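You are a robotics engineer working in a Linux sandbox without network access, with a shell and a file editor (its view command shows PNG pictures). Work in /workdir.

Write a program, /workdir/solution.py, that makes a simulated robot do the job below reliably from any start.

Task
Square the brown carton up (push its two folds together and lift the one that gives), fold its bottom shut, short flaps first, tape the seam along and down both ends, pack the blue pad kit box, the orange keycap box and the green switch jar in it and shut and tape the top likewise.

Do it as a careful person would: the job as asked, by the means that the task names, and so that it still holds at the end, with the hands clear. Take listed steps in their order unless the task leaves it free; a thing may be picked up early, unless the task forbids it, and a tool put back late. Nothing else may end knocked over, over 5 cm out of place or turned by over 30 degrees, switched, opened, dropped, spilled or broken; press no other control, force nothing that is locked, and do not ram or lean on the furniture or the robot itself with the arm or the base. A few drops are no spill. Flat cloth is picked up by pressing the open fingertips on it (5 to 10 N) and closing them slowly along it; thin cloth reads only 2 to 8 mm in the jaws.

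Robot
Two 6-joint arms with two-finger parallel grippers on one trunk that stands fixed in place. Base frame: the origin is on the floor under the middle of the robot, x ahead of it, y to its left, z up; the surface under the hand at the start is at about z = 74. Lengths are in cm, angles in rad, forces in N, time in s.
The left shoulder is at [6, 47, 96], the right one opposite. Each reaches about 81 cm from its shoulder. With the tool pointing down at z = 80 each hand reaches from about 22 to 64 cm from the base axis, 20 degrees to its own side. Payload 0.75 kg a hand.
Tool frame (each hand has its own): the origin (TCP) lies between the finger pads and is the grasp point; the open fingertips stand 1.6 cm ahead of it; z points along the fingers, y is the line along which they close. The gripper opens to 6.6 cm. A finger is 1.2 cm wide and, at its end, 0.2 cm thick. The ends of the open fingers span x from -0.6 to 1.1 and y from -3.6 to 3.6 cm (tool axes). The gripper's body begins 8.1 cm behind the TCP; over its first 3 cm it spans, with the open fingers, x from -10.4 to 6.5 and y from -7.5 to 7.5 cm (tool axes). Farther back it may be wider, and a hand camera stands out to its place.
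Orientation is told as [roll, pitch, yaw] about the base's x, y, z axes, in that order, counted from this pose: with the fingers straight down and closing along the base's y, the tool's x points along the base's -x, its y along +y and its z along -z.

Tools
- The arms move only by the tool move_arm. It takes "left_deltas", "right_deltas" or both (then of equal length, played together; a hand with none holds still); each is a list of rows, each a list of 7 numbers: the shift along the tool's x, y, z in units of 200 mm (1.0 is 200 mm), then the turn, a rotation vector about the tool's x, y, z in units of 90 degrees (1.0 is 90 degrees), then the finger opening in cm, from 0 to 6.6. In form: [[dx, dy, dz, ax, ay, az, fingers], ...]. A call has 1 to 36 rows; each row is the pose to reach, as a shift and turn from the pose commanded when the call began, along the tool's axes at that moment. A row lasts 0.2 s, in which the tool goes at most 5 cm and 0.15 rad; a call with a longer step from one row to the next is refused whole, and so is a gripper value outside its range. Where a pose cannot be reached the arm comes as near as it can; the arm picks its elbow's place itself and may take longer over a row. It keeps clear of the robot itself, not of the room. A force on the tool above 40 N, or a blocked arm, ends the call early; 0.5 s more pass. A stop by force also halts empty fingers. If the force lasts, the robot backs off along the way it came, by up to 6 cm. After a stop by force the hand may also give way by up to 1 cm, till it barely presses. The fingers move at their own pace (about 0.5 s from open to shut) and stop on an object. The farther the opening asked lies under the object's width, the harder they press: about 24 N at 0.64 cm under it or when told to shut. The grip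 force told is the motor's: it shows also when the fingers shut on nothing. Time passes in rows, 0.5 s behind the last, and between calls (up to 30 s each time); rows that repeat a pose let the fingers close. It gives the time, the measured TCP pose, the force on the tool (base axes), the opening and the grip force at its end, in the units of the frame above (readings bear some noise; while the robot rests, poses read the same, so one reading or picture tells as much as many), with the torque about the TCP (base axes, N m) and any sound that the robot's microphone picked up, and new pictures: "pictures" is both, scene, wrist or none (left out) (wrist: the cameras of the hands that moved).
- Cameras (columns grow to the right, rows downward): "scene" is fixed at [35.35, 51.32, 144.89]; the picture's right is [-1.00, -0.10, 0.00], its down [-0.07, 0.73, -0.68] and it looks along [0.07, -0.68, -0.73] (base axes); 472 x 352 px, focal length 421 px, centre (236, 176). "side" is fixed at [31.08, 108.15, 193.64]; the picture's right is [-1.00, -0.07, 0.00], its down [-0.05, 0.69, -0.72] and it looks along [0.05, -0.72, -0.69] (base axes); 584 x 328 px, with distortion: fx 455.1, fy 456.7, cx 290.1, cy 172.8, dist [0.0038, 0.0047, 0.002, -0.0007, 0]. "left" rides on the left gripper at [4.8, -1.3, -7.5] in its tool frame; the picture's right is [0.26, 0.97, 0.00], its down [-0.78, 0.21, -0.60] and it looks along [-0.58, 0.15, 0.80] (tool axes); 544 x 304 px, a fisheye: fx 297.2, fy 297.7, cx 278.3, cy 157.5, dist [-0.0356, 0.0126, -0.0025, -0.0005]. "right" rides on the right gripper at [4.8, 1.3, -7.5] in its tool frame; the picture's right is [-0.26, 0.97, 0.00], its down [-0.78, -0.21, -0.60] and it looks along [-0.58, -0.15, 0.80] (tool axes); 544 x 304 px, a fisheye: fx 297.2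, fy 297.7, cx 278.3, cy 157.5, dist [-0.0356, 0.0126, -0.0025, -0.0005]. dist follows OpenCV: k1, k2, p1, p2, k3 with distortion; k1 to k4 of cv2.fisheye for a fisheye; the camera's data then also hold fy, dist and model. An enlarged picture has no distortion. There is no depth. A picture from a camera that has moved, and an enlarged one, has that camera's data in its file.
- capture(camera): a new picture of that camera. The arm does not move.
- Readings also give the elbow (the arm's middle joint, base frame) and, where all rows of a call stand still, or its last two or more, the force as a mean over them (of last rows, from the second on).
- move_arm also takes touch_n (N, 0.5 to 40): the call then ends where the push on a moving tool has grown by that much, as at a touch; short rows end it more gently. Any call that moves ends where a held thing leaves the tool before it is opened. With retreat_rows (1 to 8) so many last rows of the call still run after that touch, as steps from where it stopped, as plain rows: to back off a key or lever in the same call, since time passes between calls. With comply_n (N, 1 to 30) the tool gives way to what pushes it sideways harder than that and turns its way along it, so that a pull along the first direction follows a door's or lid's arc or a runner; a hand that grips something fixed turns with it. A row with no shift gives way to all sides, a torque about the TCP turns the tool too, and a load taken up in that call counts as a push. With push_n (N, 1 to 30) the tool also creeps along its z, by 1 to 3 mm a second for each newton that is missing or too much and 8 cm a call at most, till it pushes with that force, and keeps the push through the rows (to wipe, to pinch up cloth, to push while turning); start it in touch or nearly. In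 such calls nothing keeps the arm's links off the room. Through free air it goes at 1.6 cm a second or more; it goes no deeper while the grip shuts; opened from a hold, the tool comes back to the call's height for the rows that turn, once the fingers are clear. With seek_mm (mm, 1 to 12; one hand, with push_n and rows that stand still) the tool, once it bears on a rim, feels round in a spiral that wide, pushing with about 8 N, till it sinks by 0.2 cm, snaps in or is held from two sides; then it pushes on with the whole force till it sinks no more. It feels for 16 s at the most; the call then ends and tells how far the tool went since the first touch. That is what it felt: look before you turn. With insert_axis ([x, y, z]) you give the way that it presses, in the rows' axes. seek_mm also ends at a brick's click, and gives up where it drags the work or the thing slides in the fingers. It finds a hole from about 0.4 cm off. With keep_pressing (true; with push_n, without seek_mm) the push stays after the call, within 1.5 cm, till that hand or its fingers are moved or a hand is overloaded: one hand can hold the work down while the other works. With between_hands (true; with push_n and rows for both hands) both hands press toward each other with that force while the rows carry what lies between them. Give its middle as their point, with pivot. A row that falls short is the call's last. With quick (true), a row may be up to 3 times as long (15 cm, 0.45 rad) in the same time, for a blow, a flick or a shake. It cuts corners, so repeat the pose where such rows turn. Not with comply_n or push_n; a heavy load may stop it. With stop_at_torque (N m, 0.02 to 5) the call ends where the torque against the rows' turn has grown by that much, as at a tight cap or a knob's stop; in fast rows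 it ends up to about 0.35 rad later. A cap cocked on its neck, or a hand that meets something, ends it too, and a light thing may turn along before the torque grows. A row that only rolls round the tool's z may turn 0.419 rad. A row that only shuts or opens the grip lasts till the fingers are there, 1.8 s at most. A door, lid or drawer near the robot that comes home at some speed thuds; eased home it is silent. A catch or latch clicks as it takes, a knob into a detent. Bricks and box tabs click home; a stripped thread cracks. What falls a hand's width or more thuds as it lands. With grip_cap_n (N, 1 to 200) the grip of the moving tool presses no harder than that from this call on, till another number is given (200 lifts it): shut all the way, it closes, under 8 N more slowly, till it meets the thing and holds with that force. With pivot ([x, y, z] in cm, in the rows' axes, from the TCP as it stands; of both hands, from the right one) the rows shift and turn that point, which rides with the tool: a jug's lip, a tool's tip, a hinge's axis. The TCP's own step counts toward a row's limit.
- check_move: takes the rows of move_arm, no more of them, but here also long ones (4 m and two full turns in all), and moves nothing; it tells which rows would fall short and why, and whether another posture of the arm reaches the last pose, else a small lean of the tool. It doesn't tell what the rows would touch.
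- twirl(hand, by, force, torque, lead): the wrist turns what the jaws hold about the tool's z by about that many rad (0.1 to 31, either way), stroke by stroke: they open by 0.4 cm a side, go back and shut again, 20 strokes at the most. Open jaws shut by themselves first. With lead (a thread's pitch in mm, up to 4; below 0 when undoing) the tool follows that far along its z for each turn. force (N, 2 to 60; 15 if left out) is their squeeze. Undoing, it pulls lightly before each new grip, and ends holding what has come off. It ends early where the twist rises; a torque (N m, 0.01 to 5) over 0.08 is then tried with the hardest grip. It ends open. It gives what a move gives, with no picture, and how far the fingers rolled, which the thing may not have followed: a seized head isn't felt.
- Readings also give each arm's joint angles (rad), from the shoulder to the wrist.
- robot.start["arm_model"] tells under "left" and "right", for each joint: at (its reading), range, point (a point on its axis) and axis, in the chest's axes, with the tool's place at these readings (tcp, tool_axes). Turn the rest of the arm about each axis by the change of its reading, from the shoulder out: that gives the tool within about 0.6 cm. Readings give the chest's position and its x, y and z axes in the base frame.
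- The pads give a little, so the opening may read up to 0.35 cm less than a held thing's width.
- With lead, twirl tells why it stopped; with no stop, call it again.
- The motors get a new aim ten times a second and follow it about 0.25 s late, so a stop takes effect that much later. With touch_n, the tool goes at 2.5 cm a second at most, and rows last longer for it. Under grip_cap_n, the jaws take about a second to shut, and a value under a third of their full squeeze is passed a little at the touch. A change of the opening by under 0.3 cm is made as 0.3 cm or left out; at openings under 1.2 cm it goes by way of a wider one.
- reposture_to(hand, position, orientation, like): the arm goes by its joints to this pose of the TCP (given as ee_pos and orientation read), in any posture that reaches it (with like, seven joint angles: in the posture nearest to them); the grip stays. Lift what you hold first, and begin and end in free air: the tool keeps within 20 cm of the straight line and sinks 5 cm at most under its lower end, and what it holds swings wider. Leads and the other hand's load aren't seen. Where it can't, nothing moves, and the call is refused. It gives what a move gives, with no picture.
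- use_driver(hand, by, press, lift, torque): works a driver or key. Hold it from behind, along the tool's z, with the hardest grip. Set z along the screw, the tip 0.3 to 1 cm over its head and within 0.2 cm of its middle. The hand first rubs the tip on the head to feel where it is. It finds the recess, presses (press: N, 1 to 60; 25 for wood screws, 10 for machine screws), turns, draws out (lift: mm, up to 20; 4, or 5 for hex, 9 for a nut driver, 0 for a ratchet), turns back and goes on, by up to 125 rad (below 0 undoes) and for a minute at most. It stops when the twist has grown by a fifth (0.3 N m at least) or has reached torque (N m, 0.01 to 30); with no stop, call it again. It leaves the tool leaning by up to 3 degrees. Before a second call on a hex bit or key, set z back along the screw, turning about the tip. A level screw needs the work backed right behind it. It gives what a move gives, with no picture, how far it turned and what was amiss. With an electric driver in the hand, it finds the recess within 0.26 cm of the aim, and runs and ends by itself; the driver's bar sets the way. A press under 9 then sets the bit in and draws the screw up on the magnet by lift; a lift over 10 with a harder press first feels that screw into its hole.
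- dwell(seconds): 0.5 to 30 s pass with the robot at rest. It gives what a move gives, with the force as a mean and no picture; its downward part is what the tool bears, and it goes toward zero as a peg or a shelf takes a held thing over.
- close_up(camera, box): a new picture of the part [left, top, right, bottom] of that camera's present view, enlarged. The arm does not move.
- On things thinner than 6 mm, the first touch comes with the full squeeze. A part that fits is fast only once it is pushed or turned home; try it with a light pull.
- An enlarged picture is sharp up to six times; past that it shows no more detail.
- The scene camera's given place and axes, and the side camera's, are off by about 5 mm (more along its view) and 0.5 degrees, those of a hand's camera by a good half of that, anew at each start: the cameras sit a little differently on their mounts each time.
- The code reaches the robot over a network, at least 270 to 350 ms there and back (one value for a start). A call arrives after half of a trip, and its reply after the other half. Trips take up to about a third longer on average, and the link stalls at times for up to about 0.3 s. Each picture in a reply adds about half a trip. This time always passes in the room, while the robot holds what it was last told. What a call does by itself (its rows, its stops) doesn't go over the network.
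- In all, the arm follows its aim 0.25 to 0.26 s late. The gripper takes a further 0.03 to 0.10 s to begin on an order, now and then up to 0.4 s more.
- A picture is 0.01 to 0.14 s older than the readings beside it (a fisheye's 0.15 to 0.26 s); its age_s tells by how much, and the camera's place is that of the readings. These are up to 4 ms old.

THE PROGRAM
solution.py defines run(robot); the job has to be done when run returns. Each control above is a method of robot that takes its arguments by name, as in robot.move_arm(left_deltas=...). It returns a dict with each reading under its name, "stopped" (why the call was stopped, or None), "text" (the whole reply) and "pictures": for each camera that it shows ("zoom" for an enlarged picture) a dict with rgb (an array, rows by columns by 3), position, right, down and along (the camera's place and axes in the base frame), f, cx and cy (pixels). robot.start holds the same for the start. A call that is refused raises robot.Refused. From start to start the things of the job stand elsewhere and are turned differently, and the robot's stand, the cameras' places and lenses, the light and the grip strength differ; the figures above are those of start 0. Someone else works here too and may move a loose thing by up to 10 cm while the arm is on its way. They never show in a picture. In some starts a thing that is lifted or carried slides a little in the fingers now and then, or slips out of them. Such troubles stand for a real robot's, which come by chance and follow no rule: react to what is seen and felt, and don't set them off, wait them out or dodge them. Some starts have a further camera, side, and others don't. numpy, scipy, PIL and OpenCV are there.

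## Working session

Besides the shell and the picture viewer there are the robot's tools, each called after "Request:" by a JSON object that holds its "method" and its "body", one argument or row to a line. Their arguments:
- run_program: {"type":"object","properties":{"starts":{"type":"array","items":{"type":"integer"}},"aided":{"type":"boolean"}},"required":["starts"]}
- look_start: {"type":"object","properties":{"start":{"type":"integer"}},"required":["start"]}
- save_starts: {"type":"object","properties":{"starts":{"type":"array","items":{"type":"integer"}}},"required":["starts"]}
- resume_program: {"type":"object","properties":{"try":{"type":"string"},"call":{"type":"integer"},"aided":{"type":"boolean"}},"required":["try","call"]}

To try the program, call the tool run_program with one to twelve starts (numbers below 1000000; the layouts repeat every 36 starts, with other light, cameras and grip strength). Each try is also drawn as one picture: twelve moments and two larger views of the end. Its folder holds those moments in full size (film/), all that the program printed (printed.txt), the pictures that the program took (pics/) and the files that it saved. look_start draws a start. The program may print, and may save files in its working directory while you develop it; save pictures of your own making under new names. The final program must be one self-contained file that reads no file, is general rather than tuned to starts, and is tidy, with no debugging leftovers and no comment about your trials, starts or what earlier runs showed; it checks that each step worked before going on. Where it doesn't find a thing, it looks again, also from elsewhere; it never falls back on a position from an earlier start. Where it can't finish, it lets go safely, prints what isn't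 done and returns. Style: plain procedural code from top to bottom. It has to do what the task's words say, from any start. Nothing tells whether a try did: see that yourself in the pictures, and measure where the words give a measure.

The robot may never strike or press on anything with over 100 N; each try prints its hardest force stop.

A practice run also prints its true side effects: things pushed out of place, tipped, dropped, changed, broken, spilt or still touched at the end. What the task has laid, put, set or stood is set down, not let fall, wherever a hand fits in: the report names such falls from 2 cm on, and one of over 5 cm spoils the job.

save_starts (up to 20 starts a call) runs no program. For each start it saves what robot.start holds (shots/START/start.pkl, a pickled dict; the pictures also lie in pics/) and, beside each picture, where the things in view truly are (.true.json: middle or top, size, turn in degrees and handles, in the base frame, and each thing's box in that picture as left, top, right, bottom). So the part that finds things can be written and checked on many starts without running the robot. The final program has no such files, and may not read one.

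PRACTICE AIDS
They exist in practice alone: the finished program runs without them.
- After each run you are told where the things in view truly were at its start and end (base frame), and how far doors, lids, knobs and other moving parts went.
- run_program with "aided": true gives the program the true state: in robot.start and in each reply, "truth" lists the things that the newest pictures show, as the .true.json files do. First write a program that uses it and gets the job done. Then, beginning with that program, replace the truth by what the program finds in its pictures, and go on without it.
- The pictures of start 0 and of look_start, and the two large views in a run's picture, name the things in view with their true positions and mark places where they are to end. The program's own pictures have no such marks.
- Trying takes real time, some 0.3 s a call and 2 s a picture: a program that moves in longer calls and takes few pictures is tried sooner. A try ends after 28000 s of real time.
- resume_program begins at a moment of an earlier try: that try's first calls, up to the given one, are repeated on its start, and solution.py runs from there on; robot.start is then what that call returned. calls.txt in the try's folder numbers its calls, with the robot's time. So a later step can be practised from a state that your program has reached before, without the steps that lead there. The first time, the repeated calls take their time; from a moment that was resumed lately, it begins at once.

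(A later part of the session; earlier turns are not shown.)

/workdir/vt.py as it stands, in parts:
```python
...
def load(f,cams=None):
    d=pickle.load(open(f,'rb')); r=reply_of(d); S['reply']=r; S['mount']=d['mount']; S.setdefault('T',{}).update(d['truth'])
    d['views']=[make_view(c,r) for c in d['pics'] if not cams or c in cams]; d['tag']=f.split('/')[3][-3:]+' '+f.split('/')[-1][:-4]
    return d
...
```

```bash
cd /workdir && cat src/b_find.py; cat src/devhead.py
```

```text
# ---------------------------------------------------------------- finding things

BROWN = ['brown'] * 12


def calibrated(view):
    return corrected(view, view['error'])


def edginess(view, parts, colours):
    """How much of the parts' contours lies on edges of the picture."""
    off, sure = match_edges(view, contours(view, parts), colours, 4)
    return 10 * grain(view, parts) * np.sum(sure * np.exp(-(off / 2.5) ** 2) - 0.12)


def agreement(views, parts, colours):
    """How well the parts explain the pictures: by the area of their colour that they cover and by their edges."""
    return sum(np.sum(((2 * v[colours[0]] - 1) * v['clear'])[cover(v, parts) > 0]) * grain(v, parts) ** 2 + edginess(v, parts, colours) for v in views)


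def best_fit(views, model, colours, fits):
    return max(fits, key=lambda found: agreement(list(map(corrected, views, found[2])), model(found[0]), colours))


def best_place(views, parts, colour, reach):
    """How well the parts cover patches of this colour in all views, at their best shift over the table by up to reach cm; and that shift."""
    z, n, scores = np.vstack(parts)[:, 2].mean(), int(2 * reach), 0
    for view in views:
        shadows = [2 * on_plane(view, project(view, part), z)[:, :2].clip(-99, 149) for part in parts]
        low = np.floor(np.vstack(shadows).min(0)) - 4
        size = (np.vstack(shadows).max(0) - low + 5).astype(int)
        inside = np.zeros(size[::-1], np.float32)
        for shadow in shadows:
            cv2.fillConvexPoly(inside, cv2.convexHull(np.round(shadow - low).astype(np.int32)), 1)
        cells = np.stack(np.meshgrid(*((low[k] + np.arange(-n, size[k] + n)) / 2 for k in (0, 1)), z), -1)[:, :, 0]
        shows = sample((2 * view[colour] - 1) * view['clear'], project(view, cells))
        scores += cv2.matchTemplate(shows, 1.7 * inside - 0.7 * cv2.dilate(inside, np.ones((7, 7))), cv2.TM_CCORR)
    return scores.max(), (vec(*np.unravel_index(scores.argmax(), scores.shape)[::-1]) - n) / 2


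def locate(views, model, colours, guesses, spread, search, tries=1):
    """Fits the model from the most promising guesses; gives the best fit."""
    placed = [(*best_place(list(map(calibrated, views)), model(x), colours[0], search), x) for x in guesses]
    starts = [np.r_[x[:2] + shift, x[2:]] for _, shift, x in sorted(placed, key=lambda p: -p[0])[:tries]]
    return best_fit(views, model, colours, [fit(views, model, colours, x, spread, min(search, 5)) for x in starts])


def learn(views, errors):
    """Keeps what a good fit has shown of the errors of the hands' cameras."""
    for view, error in zip(views, errors):
        name = view['name']
        if name in HANDS:
            known = S['doubt'][name][0] < 2
            S['error'][name] = (S['error'][name] + (0.3 if known else 1) * (error - S['error'][name])) * vec(1, 1, 1, 0, 0, 0)
            S['doubt'][name] = vec(1.3, 1.3, 1.3, 0.4, 0.4, 0.4)


def see_tube(views, c, yaws, search):
    fits = [locate(views, lying, BROWN, [np.r_[c[:2], yaw, angle] for yaw in yaws], vec(8, 8, 12, 25), search) for angle in (2, 15, 30, 45, 65, 90, 110)]
    return best_fit(views, lying, BROWN, fits)


def flap_angle(views, x, k):
    """The angle at which flap k best explains the pictures: by its free edge, by its outline, and by being bright where it faces up."""
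    angles = np.arange(-60, 140 if k < 6 else 96, 3.0)
    others = [part for i, part in enumerate(standing(x)) if i != k and not (k > 5 and i in (4, 5) and x[i] > 60)]
    flaps = np.array([standing(np.r_[x[:k], angle, x[k + 1:]])[k] for angle in angles])[:, :, None, None]
    hinge, side, length, thick = flaps[:, 0], *(flaps[:, i] - flaps[:, 0] for i in (4, 2, 1))
    grid = hinge + thick / 2 + np.linspace(0.06, 0.94, 12)[:, None, None] * side + vec(0.15, 0.35, 0.55, 0.75, 0.9, 1)[:, None] * length
    score = np.zeros(len(angles))
    for view in views:
        pixels, rays = project(view, grid), grid - view['place']
        seen = (sample(view['clear'], pixels) > 0.9) & ~hidden(view, grid, others)
        facing = np.sum(thick * rays, -1) / np.linalg.norm(rays, axis=-1) / BOARD
        brown, lit = sample(view['brown'], pixels), ramp(sample(view['light'], pixels), -0.75, -0.45)
        shade = abs(lit - ramp(-np.sign(facing) * thick[..., 2] / BOARD, 0.1, 0.45))
        face = np.where(sample(cover(view, others), pixels), 0.4 * (brown - 1), 2 * brown - 1) - 0.6 * shade * brown
        across = (pixels[:, -1, -1] - pixels[:, 0, -1])[:, None, None, ::-1] * (1, -1)
        line = np.log(sample(view['rgb'], pixels[:, :, -1:] + across / np.linalg.norm(across, axis=-1, keepdims=True) * np.arange(-3, 4)[:, None]) + 8)
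        step = np.linalg.norm(line[:, :, 2:] - line[:, :, :-2], axis=-1) * vec(0.6, 0.9, 1, 0.9, 0.6)
        score += np.sum((face * seen * abs(facing))[..., :-1], (1, 2)) * 0.4 + np.sum((ramp(step.max(-1), 0.04, 0.3) - 0.35) * seen[..., -1], 1)
    return angles[score.argmax()]


def see_standing(views, c, f, flaps, below, search):
    """The standing carton with the angles of its upper flaps; the short ones only while the long ones leave them in sight."""
    guesses = [np.r_[c[:2], heading(f) + yaw, 90 + shear, flaps, below] for yaw in range(-21, 22, 7) for shear in (0, -9)]
    loose = min(flaps) < 90
    x, share, errors = locate(views, standing, BROWN, guesses, np.r_[5, 5, 10, 5, [4 * loose] * 4, 0], search)
    for _ in range(3 * loose):
        before = x.copy()
        for k in (6, 7, 4, 5):
            if k > 5 or max(x[6:8]) < 25:
                x[k] = flap_angle(list(map(corrected, views, errors)), x, k)
        changed = abs(x - before).max() > 8
        x, share, errors = fit(views, standing, BROWN, x, vec(5, 5, 10, 5, 2, 2, 2, 2, 0), 0, errors, 2 * (changed or share < 0.6))
        if not changed:
            break
    return x, share, errors


def shows_inside(views, c, f, name):
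    """Whether a thing's colour shows in the open carton, more vividly than shaded card does."""
    l = np.cross(UP, f)
    floor, mouth = (block(at(c, TABLE + z) - LENGTH / 2 * f - WIDTH / 2 * l, LENGTH * f, WIDTH * l, height * UP) for z, height in ((1, 6), (WALL, 0.5)))
    areas = [np.sum((v[name.split()[0]] > 0.6) * (abs(cv2.blur(v['a'], (3, 3)) - 0.08) > 0.34) * cover(v, [floor]) * cover(v, [mouth]) * v['clear'])
             * grain(v, [floor]) ** 2 for v in views]
    log('     inside', name[:4], np.array(areas))  #dev
    return max(areas) > 3


def tape_marks(views, x):
    """How clearly tape shows, in the best view, at stations down the far end, along the seam and down the near end."""
    parts, f, l = standing(x), way(x[2]), way(x[2] + 90)
    top, end, wall = at(x, np.vstack(parts)[:, 2].max()), (LENGTH / 2 + BOARD + 0.1) * f, way(x[2] + x[3])
    down = np.arange(1.3, 4.4, 1)[:, None] * UP
    across = vec(-4.6, -4, -3.4, -1.6, -1.2, -0.8, 0.8, 1.2, 1.6, 3.4, 4, 4.6)[:, None]
    marks = []
    for stations, side in ((top + end - down, wall), (top + np.linspace(10.2, -10.2, 25)[:, None] * f, l), (top - end - down, wall)):
        grid, best = stations[:, None] + across * side, np.zeros(len(stations))
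        for view in views:
            pixels = project(view, grid)
            seen = np.all((sample(view['seen'], pixels) > 0.9) & ~hidden(view, grid, parts), 1)
            tints = sample(cv2.blur(np.dstack([view[k] for k in ('light', 'a', 'b')]), (5, 5)), pixels).reshape(-1, 4, 3, 3).mean(2)
            for level in np.moveaxis(tints @ vec((1, 2, 0), (0, 1, 1)).T, -1, 0):
                best = np.maximum(best, seen * np.minimum(level[:, 1] - level[:, 0], level[:, 2] - level[:, 3]))
        marks.append(best)
    return marks


def patches(view, colour, z, smallest, largest):
    """The places, at this height, of the patches of a colour whose area lies between these bounds."""
    view = calibrated(view)
    outlines = [on_plane(view, blob[:, 0].astype(float), z)[:, :2].astype(np.float32) for blob in blobs(view[colour] * view['seen'])]
    spots = [vec(*cv2.minAreaRect(c)[0]) for c in outlines if smallest < cv2.contourArea(c) < largest]
    return [p for p in spots if 15 < p[0] < 75 and abs(p[1]) < 75]


def filled(views, parts, colour):
    """How much of the parts is in sight, in square cm, and the share of it that has their colour."""
    weights = [cover(v, parts) * v['clear'] * grain(v, parts) ** 2 for v in views]
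    area = sum(w.sum() for w in weights)
    return area, sum((w * v[colour]).sum() for w, v in zip(weights, views)) / (area + 1e-6)


def item_model(size):
    length, width, height = size
    if length == width:
        return lambda x: [drum(at(x, TABLE + height - LID / 2), LID * UP, width / 2)]
    return lambda x: [block(at(x, TABLE) - (length * way(x[2]) + width * way(x[2] + 90)) / 2, length * way(x[2]), width * way(x[2] + 90), height * UP)]


def see_item(view, name, spots, yaws, sizes, search):
    """The best fit of a thing near one of these spots: its place, direction and size as it lies; None if there is no good one."""
    colour, fits = name.split()[0], []
    for size in sizes:
        model, boxy = item_model(size), size[0] > size[1]
        for p in spots:
            guesses = [np.r_[p[:2], yaw] for yaw in (yaws if boxy else [0])]
            x, share, errors = locate([view], model, [colour], guesses, vec(20, 20, 20 * boxy), search)
            seen = [corrected(view, errors[0])]
            area, full = filled(seen, model(x), colour)
            log('     item', name[:4], size, x, round(share, 2), round(area), round(full, 2), round(agreement(seen, model(x), [colour]))) if DEV.get('v') else None  #dev
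            if share > 0.5 and full > 0.55 and area > 0.3 * size[0] * size[1]:
                fits.append((share * area * full, at(x, TABLE), way(x[2]), size))
    return max(fits, key=lambda f: f[0])[1:] if fits else None


def spot_item(view, name):
    length, width, height = ITEMS[name]
    spots = [p for p in patches(view, name.split()[0], TABLE + height * 0.8, 0.3 * length * width, 3 * length * width) if p[1] > -25]
    sizes = [(length, width, height)] + [(length, height, width)] * (length > width)
    return see_item(view, name, spots, range(0, 180, 15), sizes, 2)


def lying_gun(x):
    """The tape gun's handle and the upper face of its roll."""
    r = turn(UP, x[2])
    face = at(x, TABLE + 5.2) + r @ GUN_ROLL
    return [block(at(x, TABLE + 1.2) + r @ vec(-15.3, -2.75, 0), *(r * vec(12.7, 2.05, 3.3)).T), drum(face, 0.1 * UP, 5.45), drum(face + 0.1 * UP, 0.1 * UP, 3.9)]


def see_gun(view, guesses, search):
    x, share, errors = locate([view], lying_gun, ['gun'] * 3, guesses, vec(20, 20, 20), search, 2)
    area, full = filled([corrected(view, errors[0])], lying_gun(x)[:1], 'red')
    log('     gun', x, round(share, 2), round(area), round(full, 2)) if DEV.get('v') else None  #dev
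    return (at(x, TABLE), way(x[2])) if share > 0.4 and full > 0.7 and area > 12 else None


def spot_gun(view):
    spots = patches(view, 'red', TABLE + 5, 15, 120)
    guesses = [np.r_[p, yaw] for p in spots for yaw in range(-90, 91, 10)]
    return see_gun(view, guesses, 9) if guesses else None


def bare_table(views):
    """A map, two cells to the cm, of where some view shows nothing but the table's top for a cm around."""
    cells = np.stack(np.meshgrid(np.arange(200) / 2, np.arange(300) / 2 - 75, TABLE, indexing='ij'), -1)[:, :, 0]
    bare = np.zeros((200, 300), np.uint8)
    for view in map(calibrated, views):
        rough = cv2.morphologyEx(view['light'], cv2.MORPH_GRADIENT, np.ones((3, 3)))
        plain = view['seen'] * (np.hypot(view['a'], view['b']) < 0.11) * (view['light'] > -0.65) * (rough < 0.12)
        bare |= cv2.erode((sample(cv2.erode(plain.astype(np.float32), np.ones((2, 2))), project(view, cells)) > 0.9).astype(np.uint8), np.ones((3, 3)))
    return cv2.morphologyEx(bare, cv2.MORPH_OPEN, np.ones((3, 3)))


def table_edge(bare):
    return np.median(np.argmax(np.r_[bare[24:80, 70:220], np.ones((1, 150))], 0)) / 2 + 11


def held_gun(roller, r):
    """The roller, the run of tape up to the roll, the roll and the side plate."""
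    def slab(corners, z0, z1):
        return roller + np.array([vec(x, y, z) - GUN_ROLLER for x, y in corners for z in (z0, z1)]) @ r.T

    return [drum(roller, 4.9 * r[:, 2], 1.1), slab([(13.9, -6.1), (14, -6), (2.9, -4.5), (2.8, -4.4)], -2.4, 2.4),
            drum(roller + r @ (GUN_ROLL - GUN_ROLLER), 4.8 * r[:, 2], 5.45),
            slab([(-3.8, -3.1), (-3.8, 2.5), (6.7, 2.5), (14.4, -4.7), (14, -5.6)], -2.85, -2.55),
            drum(roller + r @ (GUN_ROLL - GUN_ROLLER), 4.95 * r[:, 2], 3.9), slab([(x, y) for x in (-15.3, -2.6) for y in (-2.75, -0.7)], -1.65, 1.65)]


def onto_seam(view, c, f, top):
    """The view from just above the shut carton, corrected by the carton's edges and by its seam, bare or taped."""
    l, middle = np.cross(UP, f), at(c, top)
    box = [block(middle - LENGTH / 2 * f - 7.85 * l, LENGTH * f, 15.7 * l, -WALL * UP)]
    view = corrected(view, fit([view | dict(doubt=vec(2.5, 2.5, 2.5, 0.3, 0.3, 0.2))], lambda x: box, BROWN, np.zeros(1), np.zeros(1))[2][0])
    near, far, a = np.meshgrid(np.arange(-2.5, 2.5, 0.05), np.arange(-2.5, 2.5, 0.1), np.arange(-10, 10, 0.4))
    line = middle + a[..., None] * f + (near + (far - near) * (a + 10) / 20)[..., None] * l
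    groove = ramp(cv2.morphologyEx(view['light'], cv2.MORPH_BLACKHAT, np.ones((13, 13))), 0.04, 0.6) * view['seen']
    score = sample(groove, project(view, line))
    for side in (-l, l):
        inner, outer = (project(view, line + k * side) for k in (2.25, 2.55))
        score += 0.5 * ramp(sample(view['b'], inner) - sample(view['b'], outer), 0.04, 0.3) * sample(view['clear'], inner) * sample(view['clear'], outer)
    best = np.unravel_index(score.sum(2).argmax(), score.shape[:2])
    m = turn(UP, -np.degrees((far[best][0] - near[best][0]) / 20))
    return view | dict(place=middle + m @ (view['place'] - middle - (near[best][0] + far[best][0]) / 2 * l), axes=m @ view['axes'],
                       error=np.zeros(6), doubt=np.zeros(6), clear=view['seen'])


def swung(roller, r, f, x):
    """The held gun's roller and axes after a shift and after turns about the grip, sideways and along the seam."""
    l, grip = np.cross(UP, f), roller + r @ (GUN_GRIP - GUN_ROLLER)
    m = turn(f, x[3]) @ turn(l, x[4])
    return grip + m @ (roller - grip) + x[0] * f + x[1] * l + x[2] * UP, m @ r


def onto_side(view, carton):
    """The view of the carton's left side, corrected by the carton's edges; and the share of them that was found."""
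    view = view | dict(doubt=vec(4, 4, 4, 0.8, 0.8, 0.8), clear=view['seen'])
    edges, wall, flap = ['any'] * 12, carton[2], carton[6]
    hinge = flap[1] + np.linspace(0.1, 0.9, 20)[:, None] * (flap[5] - flap[1])

    def merit(found):
        v = corrected(view, found[2][0])
        above, below = (project(v, hinge + 0.9 * unit(side)) for side in (flap[3] - flap[1], wall[1] - wall[3]))
        shade = ramp(sample(v['light'], above) - sample(v['light'], below), 0, 0.3) * sample(v['brown'], above) * sample(v['seen'], below)
        return (1 + found[1]) * edginess(v, carton, edges) + 60 * shade.mean()

    turns = [vec(x, y, 0, 0, 0, 0) for x in (-4, 0, 4) for y in range(-8, 9, 2)]
    _, share, errors = max((fit([view], lambda x: carton, edges, np.zeros(1), np.zeros(1), 0, view['error'] + t, 1.6) for t in turns), key=merit)
    return corrected(view, errors[0]) | dict(error=np.zeros(6), doubt=np.zeros(6)), share


def see_from_side(view, roller, r, f):
    """Where the held gun is, by a view of its side."""
    def model(x):
        return held_gun(*swung(roller, r, f, x))

    colours, fits = ['any'] * 4 + ['red'] * 2, []
    for swing in (-6, 0, 6):
        guesses = [vec(a, 0, h, swing, lean) for a in (-1.2, -0.6, 0, 0.6, 1.2) for h in np.arange(-2.4, 2, 0.6) for lean in (-4, -2, 0, 2, 4)]
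        guess = max(guesses, key=lambda x: edginess(view, model(x), colours))
        fits.append(fit([view], model, colours, guess, vec(0.7, 0.7, 0.7, 3, 2), 0, None, 0.8))
    x, share, _ = max(fits, key=lambda found: edginess(view, model(found[0]), colours))
    return swung(roller, r, f, x), share


def see_from_front(view, roller, r, f, swings):
    """Where the held gun is, by a view along the seam; it may have swung sideways in the fingers by these angles."""
    def model(x):
        return held_gun(*swung(roller, r, f, x))[:4]

    colours = ['tape'] * 4
    x = max((vec(0, 0, h, swing, 0) for swing in swings for h in (-0.5, 0, 0.5)), key=lambda x: agreement([view], model(x), colours))
    x, share, _ = fit([view], model, colours, x, vec(0.4, 1, 0.6, 3, 1.5), 0, None, 0.9)
    return swung(roller, r, f, x), share
import os, glob, pickle
from PIL import Image
np.set_printoptions(precision=1, suppress=True, linewidth=200)
DEV = {'n': 0, 'log': None, 'cam': {}, 'warn': set()}
def log(*a):
    if DEV['log'] is None: DEV['log'] = open('log.txt', 'w')
    print(*a, file=DEV['log'], flush=True)
def save(pic, name):
    DEV['n'] += 1
    Image.fromarray(pic['rgb']).save(f"s{DEV['n']:02d}_{str(name).replace(' ','_')}.png")
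def zoom(name, p, half=25, cam='side'):
    rb = S['robot']
    if not S.get('side', 1): cam = 'scene'
    if cam not in DEV['cam']: DEV['cam'][cam] = rb.capture(camera=cam)['pictures'][cam]
    c = DEV['cam'][cam]; d = np.asarray(p, float) - c['position']; z = d @ c['along']
    u = np.array([c['cx'] + c['f'] * (d @ c['right']) / z, c['cy'] + c['f'] * (d @ c['down']) / z]); H, W = c['rgb'].shape[:2]
    h = min(half * c['f'] / z, H / 2); w = h * W / H
    u[0] = np.clip(u[0], w, W - w); u[1] = np.clip(u[1], h, H - h)
    save(rb.close_up(camera=cam, box=[int(u[0] - w), int(u[1] - h), int(u[0] + w), int(u[1] + h)])['pictures']['zoom'], name)
def shot(name, cam):
    r = S['robot'].capture(camera=cam); save(r['pictures'][cam], name); return r
def st(name='', hands=HANDS):
    r = S['reply']
    for h in hands:
        p, R = pose(h)
        log(f"  {name} {h[0]} p={p} err={p - S['aim'][h][0]} F={np.round(r[h + '_ft_force'])} o={r[h + '_opening']} g={r[h + '_grasp_force']}")
class Spy:
    def __init__(s, rb): s.rb = rb; s.start = rb.start; s.Refused = rb.Refused; s.n = 0
    def __getattr__(s, name):
        f = getattr(s.rb, name)
        def g(**k):
            s.n += 1
            r = f(**k)
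            for l in (r.get('text') or '').split('\n'):
                if 'out of reach' in l or 'heard' in l or 'left the' in l: log('  TEXT', s.n, l[:160])
            if r.get('stopped'): log('  STOPPED', s.n, r['stopped'][:110])
            return r
        return g
def mark(name):
    os.makedirs('state', exist_ok=True)
    pickle.dump({k: v for k, v in S.items() if k != 'robot'} | {'reply': {a: b for a, b in S['reply'].items() if a != 'pictures'}}, open(f"state/{S['robot'].n}.pkl", 'wb'))
    log(f"== {name} call {S['robot'].n} t={S['reply']['clock']:.0f}")
def start(robot, run=None, call=0):
    rb = Spy(robot)
    if run is None: begin(rb); S['side'] = 'side' in rb.start['pictures']; S['T'] = {}
    else:
        S.update(pickle.load(open(glob.glob(f'/workdir/runs/{run}*/state/{call}.pkl')[0], 'rb'))); S['robot'] = rb; rb.n = call
    S.setdefault('rips', 0)
    S['aided'] = 'truth' in rb.start
    return rb
HULL = np.array([(x, y, z) for x in (-6, -11.3) for y in (-2.2, 2.2) for z in (-9.5, -13.8)] + [(x, y, z) for x in (-2, 2) for y in (-7.5, 7.5) for z in (-8.1, -11.3)]
    + [(6.3, y, z) for y in (-2, 2) for z in (-7.3, -9.4)] + [(0, 0, 1.6)] + [(x, y, z) for x in (-2.3, 2.3) for y in (-2.3, 2.3) for z in (-15, -22)])
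def platform(h, p, r):
    P = p + HULL @ r.T
    return np.maximum(P[:, 0] - 19.9, P[:, 2] - 84).min()
_lead = lead
def lead(h, p, r):
    q, d = joints(h, p, r), stretch(h, p, r)
    bad = [i for i in range(6) if q[i] < LOW[i] + .05 or q[i] > HIGH[i] - .05] + (['far'] if d > 59.3 else [])
    bad += ['body'] if platform(h, p, r) < -1.5 else []
    key = (h, tuple(bad), S['robot'].n)
    if bad and key not in DEV['warn']: DEV['warn'].add(key); log('  LIMIT', S['robot'].n, h, bad, p, np.round(q, 2).tolist(), round(d, 1))
    return _lead(h, p, r)

def resume(robot):
    """Finds the saved state that belongs to this moment; gives the robot and the mark's name."""
    n = os.getcwd().split('start')[-1]
    for d in sorted(glob.glob(f'/workdir/runs/*_start{n}'), reverse=True):
        if d == os.getcwd() or not os.path.exists(d + '/log.txt'): continue
        for l in open(d + '/log.txt'):
            if l.startswith('== ') and abs(float(l.split('t=')[1]) - robot.start['clock']) < 7:
                w = l.split(); rb = start(robot, d.split('/')[-1], int(w[3])); log('resumed', d[-12:], l.strip()); return rb, w[1]
```

```bash
cd /workdir && cat src/b_truth.py; cat src/t_x.py; cat build.py; cat lg.sh tp.sh alld.sh
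```

```text
# ---------------------------------------------------------------- truth logging (dev)
EDGES = [23,28,18,18,28,18,28,18,18,23,23,19,23,23,28,23,23,23,28,33,19,18,23,26,18,28,18,23,23,18,28,18,18,18,23,23]
def soft(f):
    def g(*a, **k):
        try: return f(*a, **k)
        except Exception as e:
            if S.get('aided'): log('  truth?', f.__name__, repr(e)[:60])
    return g


def things(cams=('side', 'scene')):
    T = {}
    for cam in cams if S.get('aided') else ():
        if cam == 'side' and not S.get('side', 1): continue
        T.update({t['name']: t for t in S['robot'].capture(camera=cam).get('truth') or []})
    S.setdefault('T', {}).update(T)
    return T


def box_truth(T):
    g = lambda n: T.get('brown carton ' + n)
    us = [s * vec(*g(n)['axis']) for n, s in (('front bottom flap', -1), ('front top flap', 1), ('back bottom flap', 1), ('back top flap', -1)) if g(n)]
    ws = [-vec(*g(n)['axis']) for n in ('left wall', 'back wall', 'right wall') if g(n)]
    u = unit(np.sum(us, 0)); w = unit(ws[0]); n = np.cross(u, w); th = shear(T)
    side = 15 * cos(th) * u + 15 * sin(th) * n
    if 'brown carton' in T: c = vec(*T['brown carton']['centre']) + 0.175 * n + side / 2
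    elif g('back wall'): c = vec(*g('back wall')['centre']) - 0.175 * n - side / 2
    elif g('left wall'): c = vec(*g('left wall')['centre']) + 11.175 * u
    else: c = vec(*g('right wall')['centre']) - 11.175 * u
    return c, u, n, w


def shear(T):
    for k, f in (('left wall', 0), ('right wall', 0), ('back wall', 180)):
        if 'brown carton ' + k in T: return abs(f - T['brown carton ' + k]['now'])


def flap_truth(T, f):
    c, u, n, w = box_truth(T); end = 'bottom' if w[2] < 0 else 'top'; s = np.sign(u @ f); t = np.sign(n @ np.cross(UP, f))
    names = ['left', 'right'][::int(s)] + ['back', 'front'][::int(t)]
    return np.array([(T.get(k) or S['T'].get(k) or {'now': 0})['now'] for k in (f'brown carton {x} {end} flap' for x in names)], float)


@soft
def flap_note(step, place):
    """Where the outer fingertips are on the real carton: inward of the hinge, along the hinge, above it."""
    if not S.get('aided'): return log('  ', [round(v[0]) for v in step.values()], *[pose(h)[0] - S['aim'][h][0] for h in step], [opening(h) for h in step])
    c0, f0, top, long = place
    T = things(); c, u, n, w = box_truth(T); f = way(heading(f0) + wrap(heading(u) - heading(f0), 180)); l = np.cross(UP, f)
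    end = 'bottom' if w[2] < 0 else 'top'
    s = f"   {[round(v[0]) for v in step.values()]} dc=({(c - c0) @ f0:.1f},{(c - c0) @ np.cross(UP, f0):.1f}) daz={heading(f) - heading(f0):.0f} sh={shear(T):.0f}" + (f' tip={np.degrees(np.arccos(abs(w[2]))):.0f}' if abs(w[2]) < .999 else '')
    for h in step:
        inward = -SIDE[h] * l if long else SIDE[h] * f
        k = min((k for k in T if k.endswith(end + ' flap') and (k.split()[2] in ('front', 'back')) == long), key=lambda k: (vec(*T[k]['centre']) - c) @ inward, default=None)
        p, r = pose(h); e = p - S['aim'][h][0]
        q = p + r @ vec(0.4, -np.sign(r[:, 1] @ inward) * opening(h) / 2, 1.6) - (at(c, top - BOARD * (1 if long else 2)) - (WIDTH if long else LENGTH) / 2 * inward)
        x, z = q @ inward, q[2]
        s += f" | {h[0]} {T[k]['now'] if k else 999:.0f} tip r={np.hypot(x, z):.1f} a={np.degrees(np.arctan2(x, z)):.0f} s={q @ np.cross(UP, inward):.1f} e=({e @ inward:.1f},{e @ np.cross(UP, inward):.1f},{e[2]:.1f}) o={opening(h):.1f}"
    log(s)


def note(name, pic=None, half=22):
    T = things(); s = f"{name}: t={S['reply']['clock']:.0f} "
    try:
        c, u, n, w = box_truth(T); s += f"c={c} az={heading(u):.0f} w={w} "
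    except Exception: c = vec(36, -5, 85)
    for k, t in sorted(T.items()):
        if 'now' in t and ('flap' in k and abs(t['now']) > 2 or 'left wall' in k):
            x = k.split()[2:]; s += f"{x[0][:2]}{x[1][0].upper()}={t['now']:.0f} "
    if T: log(s)
    if pic: zoom(name, c + 3 * UP if pic is True else pic, half, 'side')


def look(*cams):
    import sys
    R = [S['robot'].capture(camera=cam) for cam in cams]; pics = {cam: r['pictures'][cam] for cam, r in zip(cams, R)}
    T = DEV['T'] = {t['name']: t for r in R for t in r.get('truth') or []} | things()
    fr = sys._getframe(1); name = fr.f_code.co_name
    if name == 'look_at': name = fr.f_back.f_code.co_name
    os.makedirs('data', exist_ok=True); DEV['d'] = DEV.get('d', 0) + 1
    pickle.dump(dict(name=name, pics=pics, truth=T, pose={h: pose(h) for h in HANDS}, aim=dict(S['aim']), gun=S.get('gun'), edge=S.get('edge'), call=S['robot'].n,
                     opening={h: opening(h) for h in HANDS}, mount=S['mount'], S={k: S.get(k) for k in ('white', 'error', 'doubt', 'items', 'home', 'flaps')},
                     args={k: v for k, v in (fr.f_back if name.startswith('find_') and fr.f_code.co_name == 'look_at' else fr).f_locals.items() if isinstance(v, (np.ndarray, float, int, str, tuple)) and np.size(k) and len(repr(v)) < 600}),
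                open(f"data/{DEV['d']:02d}_{name}.pkl", 'wb'))
    return [make_view(name, S['reply'] | {'pictures': pics}) for name in cams]


@soft
def told_tube(x, share):
    log(f"  #{DEV['d']} tube {x} share {share:.2f}")
    T = DEV['T']; c, u, n, w = box_truth(T); th = shear(T)
    log('       err', x - np.r_[(c - 7.5 * cos(th) * u)[:2], heading(u), th], 'w', w)


@soft
def told_standing(x, share):
    log(f"  #{DEV['d']} standing {x[:8]} share {share:.2f}")
    T = DEV['T']; c, u, n, w = box_truth(T); S['T'].update(T); f = way(x[2] + wrap(heading(u) - x[2], 180))
    log('       err', x[:8] - np.r_[c[:2], heading(f), shear(T) if w[2] > 0 else 180 - shear(T), flap_truth(T, f)], 'w', w)


@soft
def told_item(name, seen):
    t = DEV['T'].get(name)
    log(f"  #{DEV['d']} {name[:5]}", seen and (seen[0][:2], round(heading(seen[1])), seen[2][1]), *(['err', (seen[0] - t['centre'])[:2], round(wrap(heading(seen[1]) - t['yaw'], 180)) * (name[0] != 'g')] if t and seen else [t and t['centre']]))


@soft
def told_gun(seen):
    t = (things(('right', 'side')) or DEV['T']).get('red tape gun')
    log(f"  #{DEV['d']} gun", seen and (seen[0][:2], round(heading(seen[1]))), *(['err', (seen[0] - t['centre'])[:2], round(wrap(heading(seen[1]) - t['yaw']))] if t and seen else [t and t['centre']]))


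@soft
def told_packed(c, f):
    l = np.cross(UP, f)
    log('   left', [k[:4] for k in S['items']], {k[:4]: (np.array([f, l, UP]) @ (vec(*t['centre']) - c), round(wrap(t['yaw'] - heading(l), 180))) for k, t in DEV['T'].items() if k in ITEMS})


def gun_truth(top):
    T = things(); g = T['red tape gun']; c, u, n, w = box_truth(T); f = way(-14 + wrap(heading(u) + 14, 180)); l = np.cross(UP, f)
    F = np.column_stack([f, l, UP]); gc = F.T @ (vec(*g['centre']) - at(c, top)); d = F.T @ (vec(*g['handles'][0]) - vec(*g['centre']))
    le = np.degrees(np.arctan2(-d[0], d[2])) - 10.6; side = np.degrees(np.arcsin(d[1] / 9.35))
    R = turn((1, 0, 0), -side) @ turn((0, 1, 0), -le) @ np.array([[0, 1, 0], [0, 0, -1], [-1, 0, 0.]])
    return np.r_[gc + R @ GUN_ROLLER, side, le]


@soft
def told_held(name, q, m, share, c, f, top):
    F = np.array([f, np.cross(UP, f), UP]); est = np.r_[F @ (q - at(c, top)), np.degrees(np.arcsin(m[2, 2])), np.degrees(np.arcsin(m[:, 0] @ f))]
    log(f"  #{DEV['d']} {name} {est} share {share:.2f}", *(['err', est - gun_truth(top)] if S.get('aided') else []))


@soft
def gun_note(name, c, f, top):
    e = np.array([f, np.cross(UP, f), UP]) @ (pose('right')[0] - S['aim']['right'][0])
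    log(f"  {name} e={e} F={np.round(S['reply']['right_ft_force'])}", *(['roller', gun_truth(top), 'box', box_off(c, f)] if S.get('aided') else []))


def box_off(c, f):
    p, u, n, w = box_truth(S['T']); return np.r_[(p - c) @ f, (p - c) @ np.cross(UP, f), wrap(heading(u) - heading(f), 180)]


@soft
def told_in(c, f):
    DEV['T'] = things(('left', 'side', 'scene')); note('  now'); told_packed(c, f)


def gun_state(name):
    g = things(('right', 'side', 'scene')).get('red tape gun'); p, r = pose('right')
    if g: log(name, 'o', opening('right'), 'g', S['reply']['right_grasp_force'], 'p', p, 'centre in tool', r.T @ (vec(*g['centre']) - p), 'handle', r.T @ (vec(*g['handles'][0]) - p), 'z', g['foot_top_z'], g.get('tilt'))


def run(robot):
    robot, name = resume(robot)
    x = S['carton']; c, f = at(x, TABLE), way(x[2]); end = 'bottom' if x[8] < 45 else 'top'; top = work_place(end)[2]; l = np.cross(UP, f)
    place = (c, f, top); p, r = gun_pose(*place, 15.5, 2.5, 18)
    if name == 'taped':
        gun_state('start')
        a, h = roller_at(*place); rise = 3 * f if a > 11.5 else max(6.5 - h, 0) * UP
        move(right=[shifted('right', rise), shifted('right', rise - 12 * l)], step=2)
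        travel(right=(at(p - 26 * l - 3 * f, 106), r))
        gun_state('outside')
        c, nose = S['home']
        path = gun_path(c - 1.2 * nose, nose)
        travel(right=within_reach('right', path[-1][0] + 7 * UP, path[-1][1]))
        for k in range(7, -3, -1):
            move(right=(path[-1][0] + k * UP, path[-1][1]))
            gun_state(k)
            if k in (7, 1, 0) or not holding_gun(): zoom('gun', path[-1][0] - 8 * UP, 20); shot('r', 'right')
            if not holding_gun(): return
    if name == 'closed':
        c, f = slide_in_place('bottom', c, f, [SHUT])
        grip = FLAP + 2.8
        via = vec(max(38, work_place('top')[0][0]), -4, TABLE)

        def hands(p, z, f, out, roll):
            l = np.cross(UP, f)
            return {h: tip(at(p, TABLE + z) + SIDE[h] * (WIDTH / 2 + BOARD + out) * l, turn(l, roll + FLIP_ROLL[h]) @ axes(-SIDE[h] * l, -f), 4) for h in HANDS}

        def play(steps, step):
            path = [hands(*s) for s in steps]
            return move(**{h: [p[h] for p in path] for h in HANDS}, step=step, spin=0.09)

        travel(**hands(c, 22, f, 4, 0))
        play([(c, grip, f, 2.5, 0)], 2)
        settle()
        play([(c, grip, f, -1.2, 0)], 0.5)
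        st('squeeze'); note('squeeze', True, 20)
        play([(c, grip + 2, f, -1.2, 0)], 1.5)
        for a in range(0, 181, 30):
            play([(via, 21, way(-12), -1.2, a)], 1.5)
            st(a); note(a, None, 20)
        place, g, _ = work_place('top'); place, g = place + vec(-0.5, -0.3, 0), turn(UP, 2) @ g; height = WALL + FLAP + BOARD - grip
        play([(place, height + 4, g, -1.2, 180)], 1.5); note('low')
        play([(place, height - 0.3, g, -1.2, 180)], 0.8); note('down'); st('down')
        play([(place, height, g, 2.5, 180), (place, 24, g, 4, 180)], 2); note('free')
import sys
parts=sys.argv[1:] or ['a_motion','b_vision','b_find','devhead','b_truth','c_job','d_main']
open('/workdir/solution.py','w').write(''.join(open(f'/workdir/src/{p}.py').read() for p in parts))
#!/bin/bash
# usage: lg.sh RUN [from-pattern] [grep -v pattern]
cd /workdir; for d in runs/$1*; do echo "#### $d"; sed -n "/${2:-.}/,\$p" $d/log.txt | grep -vE "${3:-^aside|took|^flat}" | sed -E "s/(ba|fr|le|ri)[BT]=-?[01] //g; s/np.float[0-9]*//g; s/array//g; s/ +/ /g; s/\[ /[/g; s/-0\. /0 /g; s/\.([] ])/\1/g" | cut -c1-150; done
#!/bin/bash
# taping digest
cd /workdir; for d in runs/$1*; do echo "#### $d"; grep -E "^placed|side |front |^  (hover|wall|on|along|near) e|marks|missing|STOP|TEXT|LIMIT|gun up|^==.(closed|flipped)| gun " $d/log.txt | sed -E "s/np.float[0-9]*//g; s/array//g; s/ +/ /g; s/\[ /[/g; s/-0\. /0 /g; s/\.([] ])/\1/g; s/ F=\[[^]]*\]//; s/share //" | cut -c1-${2:-130}; done
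#!/bin/bash
seq 0 35 | xargs -P2 -I{} sh -c "python3 dry.py {} > /tmp/dry_{}.txt 2>&1"
for i in $(seq 0 35); do echo -n "$i[$(grep -o 'aside' /tmp/dry_$i.txt | wc -l)] "; grep -oE 'LIMIT.*|aside.*None|END \[.+\]|Error.*' /tmp/dry_$i.txt | cut -c1-90 | head -3; done
```

```bash
cd /workdir && cp -r src /tmp/src_bak8 && for d in runs/074*; do echo "## ${d: -3}"; grep -E "^placed|  press |dragged|marks|^== (flipped|longs)" $d/log.txt | sed -E 's/ p=\[[^]]*\]//; s/ o=.*//; s/ +/ /g; s/\[ /[/g' | awk '/marks/{split($0,a,"|"); n=split(a[2],b," "); m=999; for(i=1;i<=n;i++) if(b[i]<m){m=b[i];k=i}; printf "M %s| min %d@%d |%s\n",a[1],m,k,a[3]; next} /press|dragged/{next} {printf "%s; ", $0}' | sed -E 's/ marks//; s/placed\? //g; s/call [0-9]+ //g'; echo; done
```

```text
## 144
[-1. 1.8] 5; [-0.3 1.3] 4; == longs t=593; == longs t=644; [-1.5 -5.8] 5; [0.3 0.2] 5; 
## 145
[-0.2 1. ] 1; == longs t=1033; [-0.2 1.7] -2; [15.6 1.6] 122; [15.5 1.5] 122; 
## 146
[-1.1 1.2] 1; == longs t=514; [-1.7 1.7] -3; [-0.4 0.2] 3; M  0.76 28 28 29 29 | min 58@17 | 64 55 48 48
[0.4 1. ] 4; [-1.1 0.2] -10; [0.6 0.5] 0; == flipped t=889; == longs t=1214; [-3.6 1.7] 7; [-0.2 -0.2] 2; 
## 147
[1.2 1. ] 0; == longs t=681; [1.1 1. ] -4; M  0.88 28 27 28 27 | min 61@17 | 0 0 0 0
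[2.2 1.6] -1; [0.1 -0.5] -1; M  0.87 25 25 27 26 | min 64@16 | 0 0 0 0
[1.3 0.5] 2; M  0.82 25 26 26 23 | min 62@17 | 26 21 19 20
[2.7 2.4] 6; [-0. -0.2] 0; [1.3 -0.5] 5; == flipped t=1658; == longs t=2077; [-1.2 0.7] 14; [-0.2 0.3] 5; M  0.77 25 26 26 23 | min 55@17 | 0 0 1 16
[-0.3 2.3] 14; [-0.1 0.1] 5; M  0.81 27 24 25 24 | min 66@17 | 0 0 2 15
[1.9 0.4] 9; [0. 0.1] 2; M  0.8 25 23 25 24 | min 61@19 | 0 0 0 16
[2.6 0.7] 10; [0.5 -0.1] 3; M  0.81 25 25 26 24 | min 59@17 | 0 0 0 13
[1.1 1.6] 12; [0.3 0.1] 4; M  0.82 25 24 24 23 | min 64@17 | 0 2 0 15
[1.5 0.2] 7; [0.4 -0. ] 3; M  0.72 23 24 24 25 | min 59@18 | 2 0 0 14

## 149
[-2.2 1.4] 5; [-0.1 0.6] 5; == longs t=650; [-0.8 0.9] -1; M  0.62 24 24 17 0 | min 0@3 | 0 0 0 0
[-4.3 2.5] 5; [-0.2 -0.3] 3; M  0.71 24 25 26 25 | min 38@20 | 0 0 0 0
[-0.1 2.6] 3; [-0.2 -0.2] 1; M  0.66 25 26 27 25 | min 45@20 | 0 0 0 0
[-0.2 -0.2] 1; M  0.73 25 26 26 25 | min 45@19 | 0 0 0 0
[-0. 2.9] 1; [-0.1 -0.3] 1; M  0.72 26 28 26 27 | min 45@19 | 92 86 85 80
[0.2 2.7] 2; [-0.2 -0.1] 0; [-3.4 1.8] -17; [-0.2 0.4] 4; == flipped t=2147; == longs t=2520; [-5.4 0.6] 4; [-0.2 -0.2] 4; M  0.72 22 25 24 24 | min 0@4 | 0 0 0 11
[-2.4 0.6] 5; [-0.5 -0.3] 5; M  0.72 26 28 27 25 | min 50@19 | 0 0 0 9
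[-0.6 1.6] 9; [-0. -0.2] 3; M  0.66 24 26 26 25 | min 48@19 | 0 0 0 7
[-0.5 2.3] 10; [0.1 -0.2] 2; M  0.66 25 25 25 25 | min 45@20 | 0 0 0 11
[0.1 2.4] 10; [0.4 -0.1] 1; M  0.72 24 25 24 23 | min 51@19 | 0 0 0 11
[0.6 1.9] 6; M  0.7 27 24 23 21 | min 49@19 | 0 0 0 12

## 150
[0.4 1.1] 0; == longs t=470; [-0.7 1.4] 1; M  0.63 21 24 26 26 | min 41@17 | 82 83 86 83
[-0.7 4. ] 2; [0.1 -0.2] 1; [1.3 2.1] 3; [-0. -0.3] 0; [-1.5 0.3] 3; == flipped t=874; == longs t=1235; [-4.9 0.3] 12; [-0.5 -0.6] 2; 
## 151
[-2.1 1.3] 2; [0.1 0.6] 2; == longs t=512; [-1.5 0.7] 1; M  0.75 28 27 27 29 | min 53@18 | 74 72 65 63
[-1.6 4. ] 2; [-0.1 -0.2] 1; [4.1 3. ] 3; [-0.1 -0.3] 0; [4.1 3. ] 2; [-0.2 -0.2] 0; 
## 152
[0.4 0.4] 1; == longs t=490; [0.4 0. ] -4; M  0.71 22 24 23 23 | min 0@4 | 0 0 0 0
[-2.5 1.3] -1; [-1. 0.2] 4; M  0.66 26 27 25 25 | min 50@24 | 46 44 42 40
[-0.2 0.7] 7; [0.2 -0.1] 5; [0.6 0.1] -19; [-0.2 -0.2] 1; == flipped t=1101; == longs t=1442; [-3.7 0.6] 9; [-0.4 0.1] 2; M  0.74 24 28 27 24 | min 58@19 | 28 29 31 33

## 153
[-0.5 0.7] 2; == longs t=396; [-0.7 1.1] -3; M  0.76 24 24 25 26 | min 51@18 | 75 74 79 75
[0.3 1.6] 0; [1.1 0.6] -12; [-0.3 0.1] 2; == flipped t=780; == longs t=1125; [-3.9 0.4] 10; [-0.2 -0.3] 2; M  0.88 27 28 28 28 | min 55@18 | 18 21 19 26

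## 154
[0.3 1.2] 1; == longs t=531; [-0.6 1.2] -1; M  0.67 26 27 27 28 | min 41@18 | 0 81 85 83
[-0.1 3.6] 3; [-0.4 -0.1] 1; M  0.73 19 26 26 25 | min 47@19 | 0 71 71 61
[0.8 1. ] 5; M  0.74 16 26 26 25 | min 41@19 | 71 69 70 62
[1.3 3.1] 7; [0.4 0.1] -1; [0.7 -0.1] 4; == flipped t=1465; == longs t=1831; [-3.6 0.3] 10; [-0.3 -0.1] 1; 
## 155
[-1.2 1.2] 3; == longs t=424; [-1.3 2.8] -5; [-0.4 0.2] 3; M  0.83 26 27 26 26 | min 0@6 | 2 49 73 10
[1.7 1. ] 3; M  0.73 29 27 27 28 | min 75@13 | 62 63 58 9
[3.1 1.3] 7; [-0.2 0.1] -1; [0.1 0.7] -24; [-0.2 0.6] 4; == flipped t=1096; == longs t=1451; [-3.1 1.1] 9; [-0.5 -0.1] 1; M  0.87 25 26 26 25 | min 72@16 | 27 29 24 13

## 157
[-0.8 0.8] 2; == longs t=517; [-1.6 1.1] -2; M  0.74 24 25 24 24 | min 31@19 | 106 96 92 97
[-1.3 2.2] -1; [-0.2 -0. ] 2; [-1.3 0.1] -12; [-0.3 0.1] 2; == flipped t=869; == longs t=1194; [-5.4 -0.8] 8; [-0.3 -0.3] 1; M  0.9 29 27 28 27 | min 0@8 | 0 0 0 7
[-1.1 -0.8] -1; M  0.89 28 27 29 27 | min 49@18 | 26 18 20 12
```

```bash
cd /workdir && cat runs/075*/log.txt | cut -c1-200; ls runs/075*/ ; nproc; free -g
```

```text
resumed 074_start150 == taped call 408 t=656
start o 2.25 g 33.2 p [ 14.    2.2 116.9] centre in tool [ 4.6 -1.3  4.2] handle [-1.6 -0.4 -2.9] z [98.3, 129.2] 91
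  TEXT 412 heard: snap
outside o 2.23 g 32.5 p [ 37.9 -31.3 106.6] centre in tool [ 4.5 -1.6  4.4] handle [-1.4 -0.3 -2.9] z [84.6, 117.8] 91
7 o 2.19 g 32.8 p [ 46.9 -44.  102.5] centre in tool [ 4.6 -1.5  4.5] handle [-1.3 -0.2 -2.8] z [84.4, 111.9] 49
  TEXT 425 heard: thud
6 o 2.23 g 0.1 p [ 47.2 -44.  101.7] centre in tool [-11.5 -24.2  24.8] handle [-19.2 -18.8  25.1] z [72.6, 80.8] 176
  TEXT 429 stopped in row 1 (right hand): the held thing left the tool; the commanded pose is now the measured one
  STOPPED 429 stopped in row 1 (right hand): the held thing left the tool; the commanded pose is now the measured one
5 o 0.0 g 25.7 p [ 47.1 -44.1 101.3] centre in tool [-11.4 -24.5  24.3] handle [-19.2 -19.   24.6] z [72.6, 80.8] 176
calls.txt
film
film.png
log.txt
pics
printed.txt
s01_gun.png
s02_r.png
s03_gun.png
s04_r.png
solution.py
2
               total        used        free      shared  buff/cache   available
Mem:               3           0           3           0           0           3
Swap:              0           0           0
```

```bash
cd /workdir && for s in 149 152 155 157; do echo "## $s"; grep -nE "side |front |^  (hover|wall|on|along|near) e|marks|STOP|^==.(hover|taped|closed)|rips" runs/074_start$s/log.txt | sed -E "s/ +/ /g; s/\[ /[/g; s/-0\. /0 /g; s/\.([] ])/\1/g; s/ F=\[[^]]*\]//; s/share //" | awk '/== hover/{buf=""} {buf=buf"\n"$0} /marks/{ if ($0 ~ /\| [0-9 ]* 0 [0-9 ]*\|/) print buf}' | grep -v "^$" | cut -d: -f2- | cut -c1-170; done; python3 - <<'E'
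import json,glob
E=[23,28,18,18,28,18,28,18,18,23,23,19,23,23,28,23,23,23,28,33,19,18,23,26,18,28,18,23,23,18,28,18,18,18,23,23]
for s in range(36):
    T={}
    for f in glob.glob(f'/workdir/shots/{s}/**/*.true.json',recursive=True):
        d=json.load(open(f)); d=d if isinstance(d,list) else d.get('things',d)
        for t in d: T[t['name']]=t
    print(s,E[s],[(k[:8],[round(v) for v in t['centre'][:2]]) for k,t in T.items() if 'leaf' in k or 'gun' in k],end=' ; ')
E
```

```text
## 149
== hover call 479 t=747
 wall e=[1.6 -0.7 0.7] roller [12.9 1.2 -5.7 -1.2 15.7] box [0 -0.3 -0.1]
 rips 8.7 1.1 0 0 0
 wall e=[1.9 -0.7 0.9] roller [13.1 1.4 -5.7 -1.2 16.7] box [0 -0.3 0.4]
 rips 8 1.5 1 0 0
 wall e=[1.9 -0.7 0.9] roller [13 0.3 -5.7 -1.1 17.5] box [-0.2 -0.4 0.8]
 rips 7.6 0.4 0 0 0
 wall e=[2 -0.7 1 ] roller [13.1 2.6 -5.8 -1.9 17.9] box [-0.3 -0.3 0.8]
 rips 7.2 2.4 0 0 0
 on e=[1 -0.4 0.3] roller [12.6 -0.1 -1.7 -0.6 17.8] box [-0.5 -0.4 1.6]
 on e=[0.9 -0.5 0.1] roller [12.5 0.1 -2 -1.2 17.7] box [-0.5 -0.4 1.6]
 on e=[0.9 -0.4 0.2] roller [12.7 0.2 -2.1 -1.3 17.9] box [-0.5 -0.4 1.6]
== taped call 515 t=847
 marks 0.62 24 24 17 0 | 60 20 0 0 0 0 0 0 0 0 0 0 0 0 0 0 0 0 0 0 0 0 0 0 | 0 0 0 0
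== hover call 1614 t=2658
 wall e=[1.8 -0.7 0.5] roller [12.5 1.6 -6 -2.7 14.4] box [0 -0.1 0 ]
 rips 8.7 1.1 0 0 0
 wall e=[1.9 -0.7 1 ] roller [12.8 2 -5.5 -2.5 16.6] box [0 -0.1 0 ]
 rips 8 1.5 0 1 0
 wall e=[1.9 -0.6 1 ] roller [12.9 1.3 -5.7 -3.4 17.5] box [0 -0.1 0 ]
 rips 7.6 0.4 1 1 2
 on e=[1.2 -0.5 0.7] roller [12.6 0.8 -1.2 -3.1 19 ] box [0 -0.1 0 ]
 on e=[1.1 -0.5 0.8] roller [12.4 1.2 -1.2 -3.5 18.3] box [0 -0.1 0 ]
 on e=[1.1 -0.5 0.8] roller [12.6 1.2 -1.5 -3.7 18.9] box [0 -0.1 0 ]
== taped call 1644 t=2740
 marks 0.72 22 25 24 24 | 68 24 1 0 0 0 0 0 0 0 0 0 0 0 0 0 0 0 0 0 0 0 0 0 | 0 0 0 11
## 152
== hover call 401 t=582
 wall e=[2.2 -0.6 -0.5] roller [12.8 0.1 -7.5 -0.8 10.4] box [0.1 0.5 0.5]
 rips 8.7 1.1 1 0 0
 wall e=[2.2 -0.7 -0.5] roller [12.6 0.7 -7.6 -1.1 11.7] box [0.1 0.5 0.5]
 rips 8 1.5 0 1 0
 wall e=[2.4 -0.7 -0.5] roller [12.7 -0.6 -7.8 -0.7 12.4] box [0.1 0.5 0.5]
 rips 7.6 0.4 1 1 2
 on e=[1.6 -0.3 -0.4] roller [12.5 -0.4 -2.8 -1.3 14.5] box [0.1 0.5 0.5]
 on e=[1.6 -0.3 -0.4] roller [12.5 -0.2 -3 -1.9 14 ] box [0.1 0.5 0.5]
 on e=[1.2 -0.7 0.9] roller [12.6 -0.6 -1.8 -1.5 15.2] box [0.1 0.5 0.5]
== taped call 431 t=660
 marks 0.71 22 24 23 23 | 58 21 1 0 0 0 0 0 0 0 0 0 0 0 1 1 1 0 0 0 0 0 0 0 | 0 0 0 0
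## 155
== hover call 376 t=561
 wall e=[1.9 -1 0.7] roller [12.9 1.3 -5.5 -0.5 14.7] box [0.1 -0.4 -0.1]
 rips 8.7 1.1 1 2 2
 on e=[1 -0.6 1.4] roller [12.4 1.2 0.2 -2.5 19 ] box [0.1 -0.4 -0.1]
 #24 front [10.6 -0.1 0.9 -4.1 13 ] 0.65 err [-1.6 -1 0.7 -2.4 -5.5]
 along e=[0.6 -0.4 2.1] roller [6.2 2 1 -1.3 19.5] box [0.1 -0.4 -0.1]
 along e=[0.5 -0.3 1.9] roller [-7 2.1 1 -1.5 17.2] box [0.2 -0.2 -0.1]
 wall e=[-2.1 -0.2 0.4] roller [-12.7 2.6 -3.8 -3.8 72.2] box [1.2 0.2 0.5]
 rips -8.8 -0.4 0 0 0
 wall e=[-2.1 -0.2 0.5] roller [-12.5 4.1 -4.3 -6.8 70.3] box [1.3 0.3 -0.1]
 rips -8.2 0.7 0 0 0
 wall e=[-2 -0.1 0.3] roller [-12.6 1.9 -4.5 -6.8 70.3] box [1.9 0.5 -0.1]
 rips -7.8 -1.5 1 0 0
 wall e=[-2.1 -0.1 0.4] roller [-12.6 3.1 -4.4 -6.7 70.3] box [2.4 0.5 -0.6]
 rips -7.2 0 0 0 0
== taped call 427 t=684
 marks 0.83 26 27 26 26 | 85 85 67 27 2 0 0 0 0 0 0 0 0 0 0 0 0 0 0 0 0 0 0 0 | 2 49 73 10
## 157
== hover call 872 t=1338
 wall e=[1.8 -0.8 1.2] roller [12.6 0.9 -5.4 -1.5 14.3] box [0.3 0.1 -0.6]
 rips 8.7 1.1 1 1 3
 on e=[1.5 -0.8 0.5] roller [12.6 -0.2 -1.2 -1.5 18.5] box [0.3 0.1 -0.9]
 on e=[1.3 -0.5 1.3] roller [12.5 0.9 -0.3 -3.5 18.6] box [0.3 0.1 -0.9]
 #55 front [10.9 0.5 0.6 -2.4 12.7] 0.56 err [-1.6 -0.3 0.9 1.1 -5.8]
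 along e=[3.6 -1.2 1.7] roller [7.3 2.5 0.9 -5.4 23.2] box [0 -0.3 -2.2]
== taped call 894 t=1384
 marks 0.9 29 27 28 27 | 83 82 81 80 68 32 3 0 0 0 0 0 0 0 0 0 0 0 0 0 0 1 1 1 | 0 0 0 7
0 23 [('leaflet', [73, -21])] ; 1 28 [] ; 2 18 [] ; 3 18 [('red tape', [40, -56]), ('leaflet', [68, -21])] ; 4 28 [] ; 5 18 [('leaflet', [66, -18]), ('red tape', [48, -56])] ; 6 28 [] ; 7 18 [('red tape', [39, -57])] ; 8 18 [('leaflet', [63, -13])] ; 9 23 [] ; 10 23 [] ; 11 19 [] ; 12 23 [] ; 13 23 [] ; 14 28 [('red tape', [50, -40])] ; 15 23 [('leaflet', [70, -14])] ; 16 23 [('leaflet', [69, -19])] ; 17 23 [('red tape', [44, -47])] ; 18 28 [] ; 19 33 [] ; 20 19 [] ; 21 18 [] ; 22 23 [] ; 23 26 [] ; 24 18 [] ; 25 28 [('red tape', [56, -53]), ('leaflet', [78, -15])] ; 26 18 [] ; 27 23 [] ; 28 23 [('leaflet', [70, -14])] ; 29 18 [] ; 30 28 [] ; 31 18 [] ; 32 18 [] ; 33 18 [] ; 34 23 [('red tape', [44, -51]), ('leaflet', [73, -22])] ; 35 23 [('leaflet', [72, -20])] ; 
```

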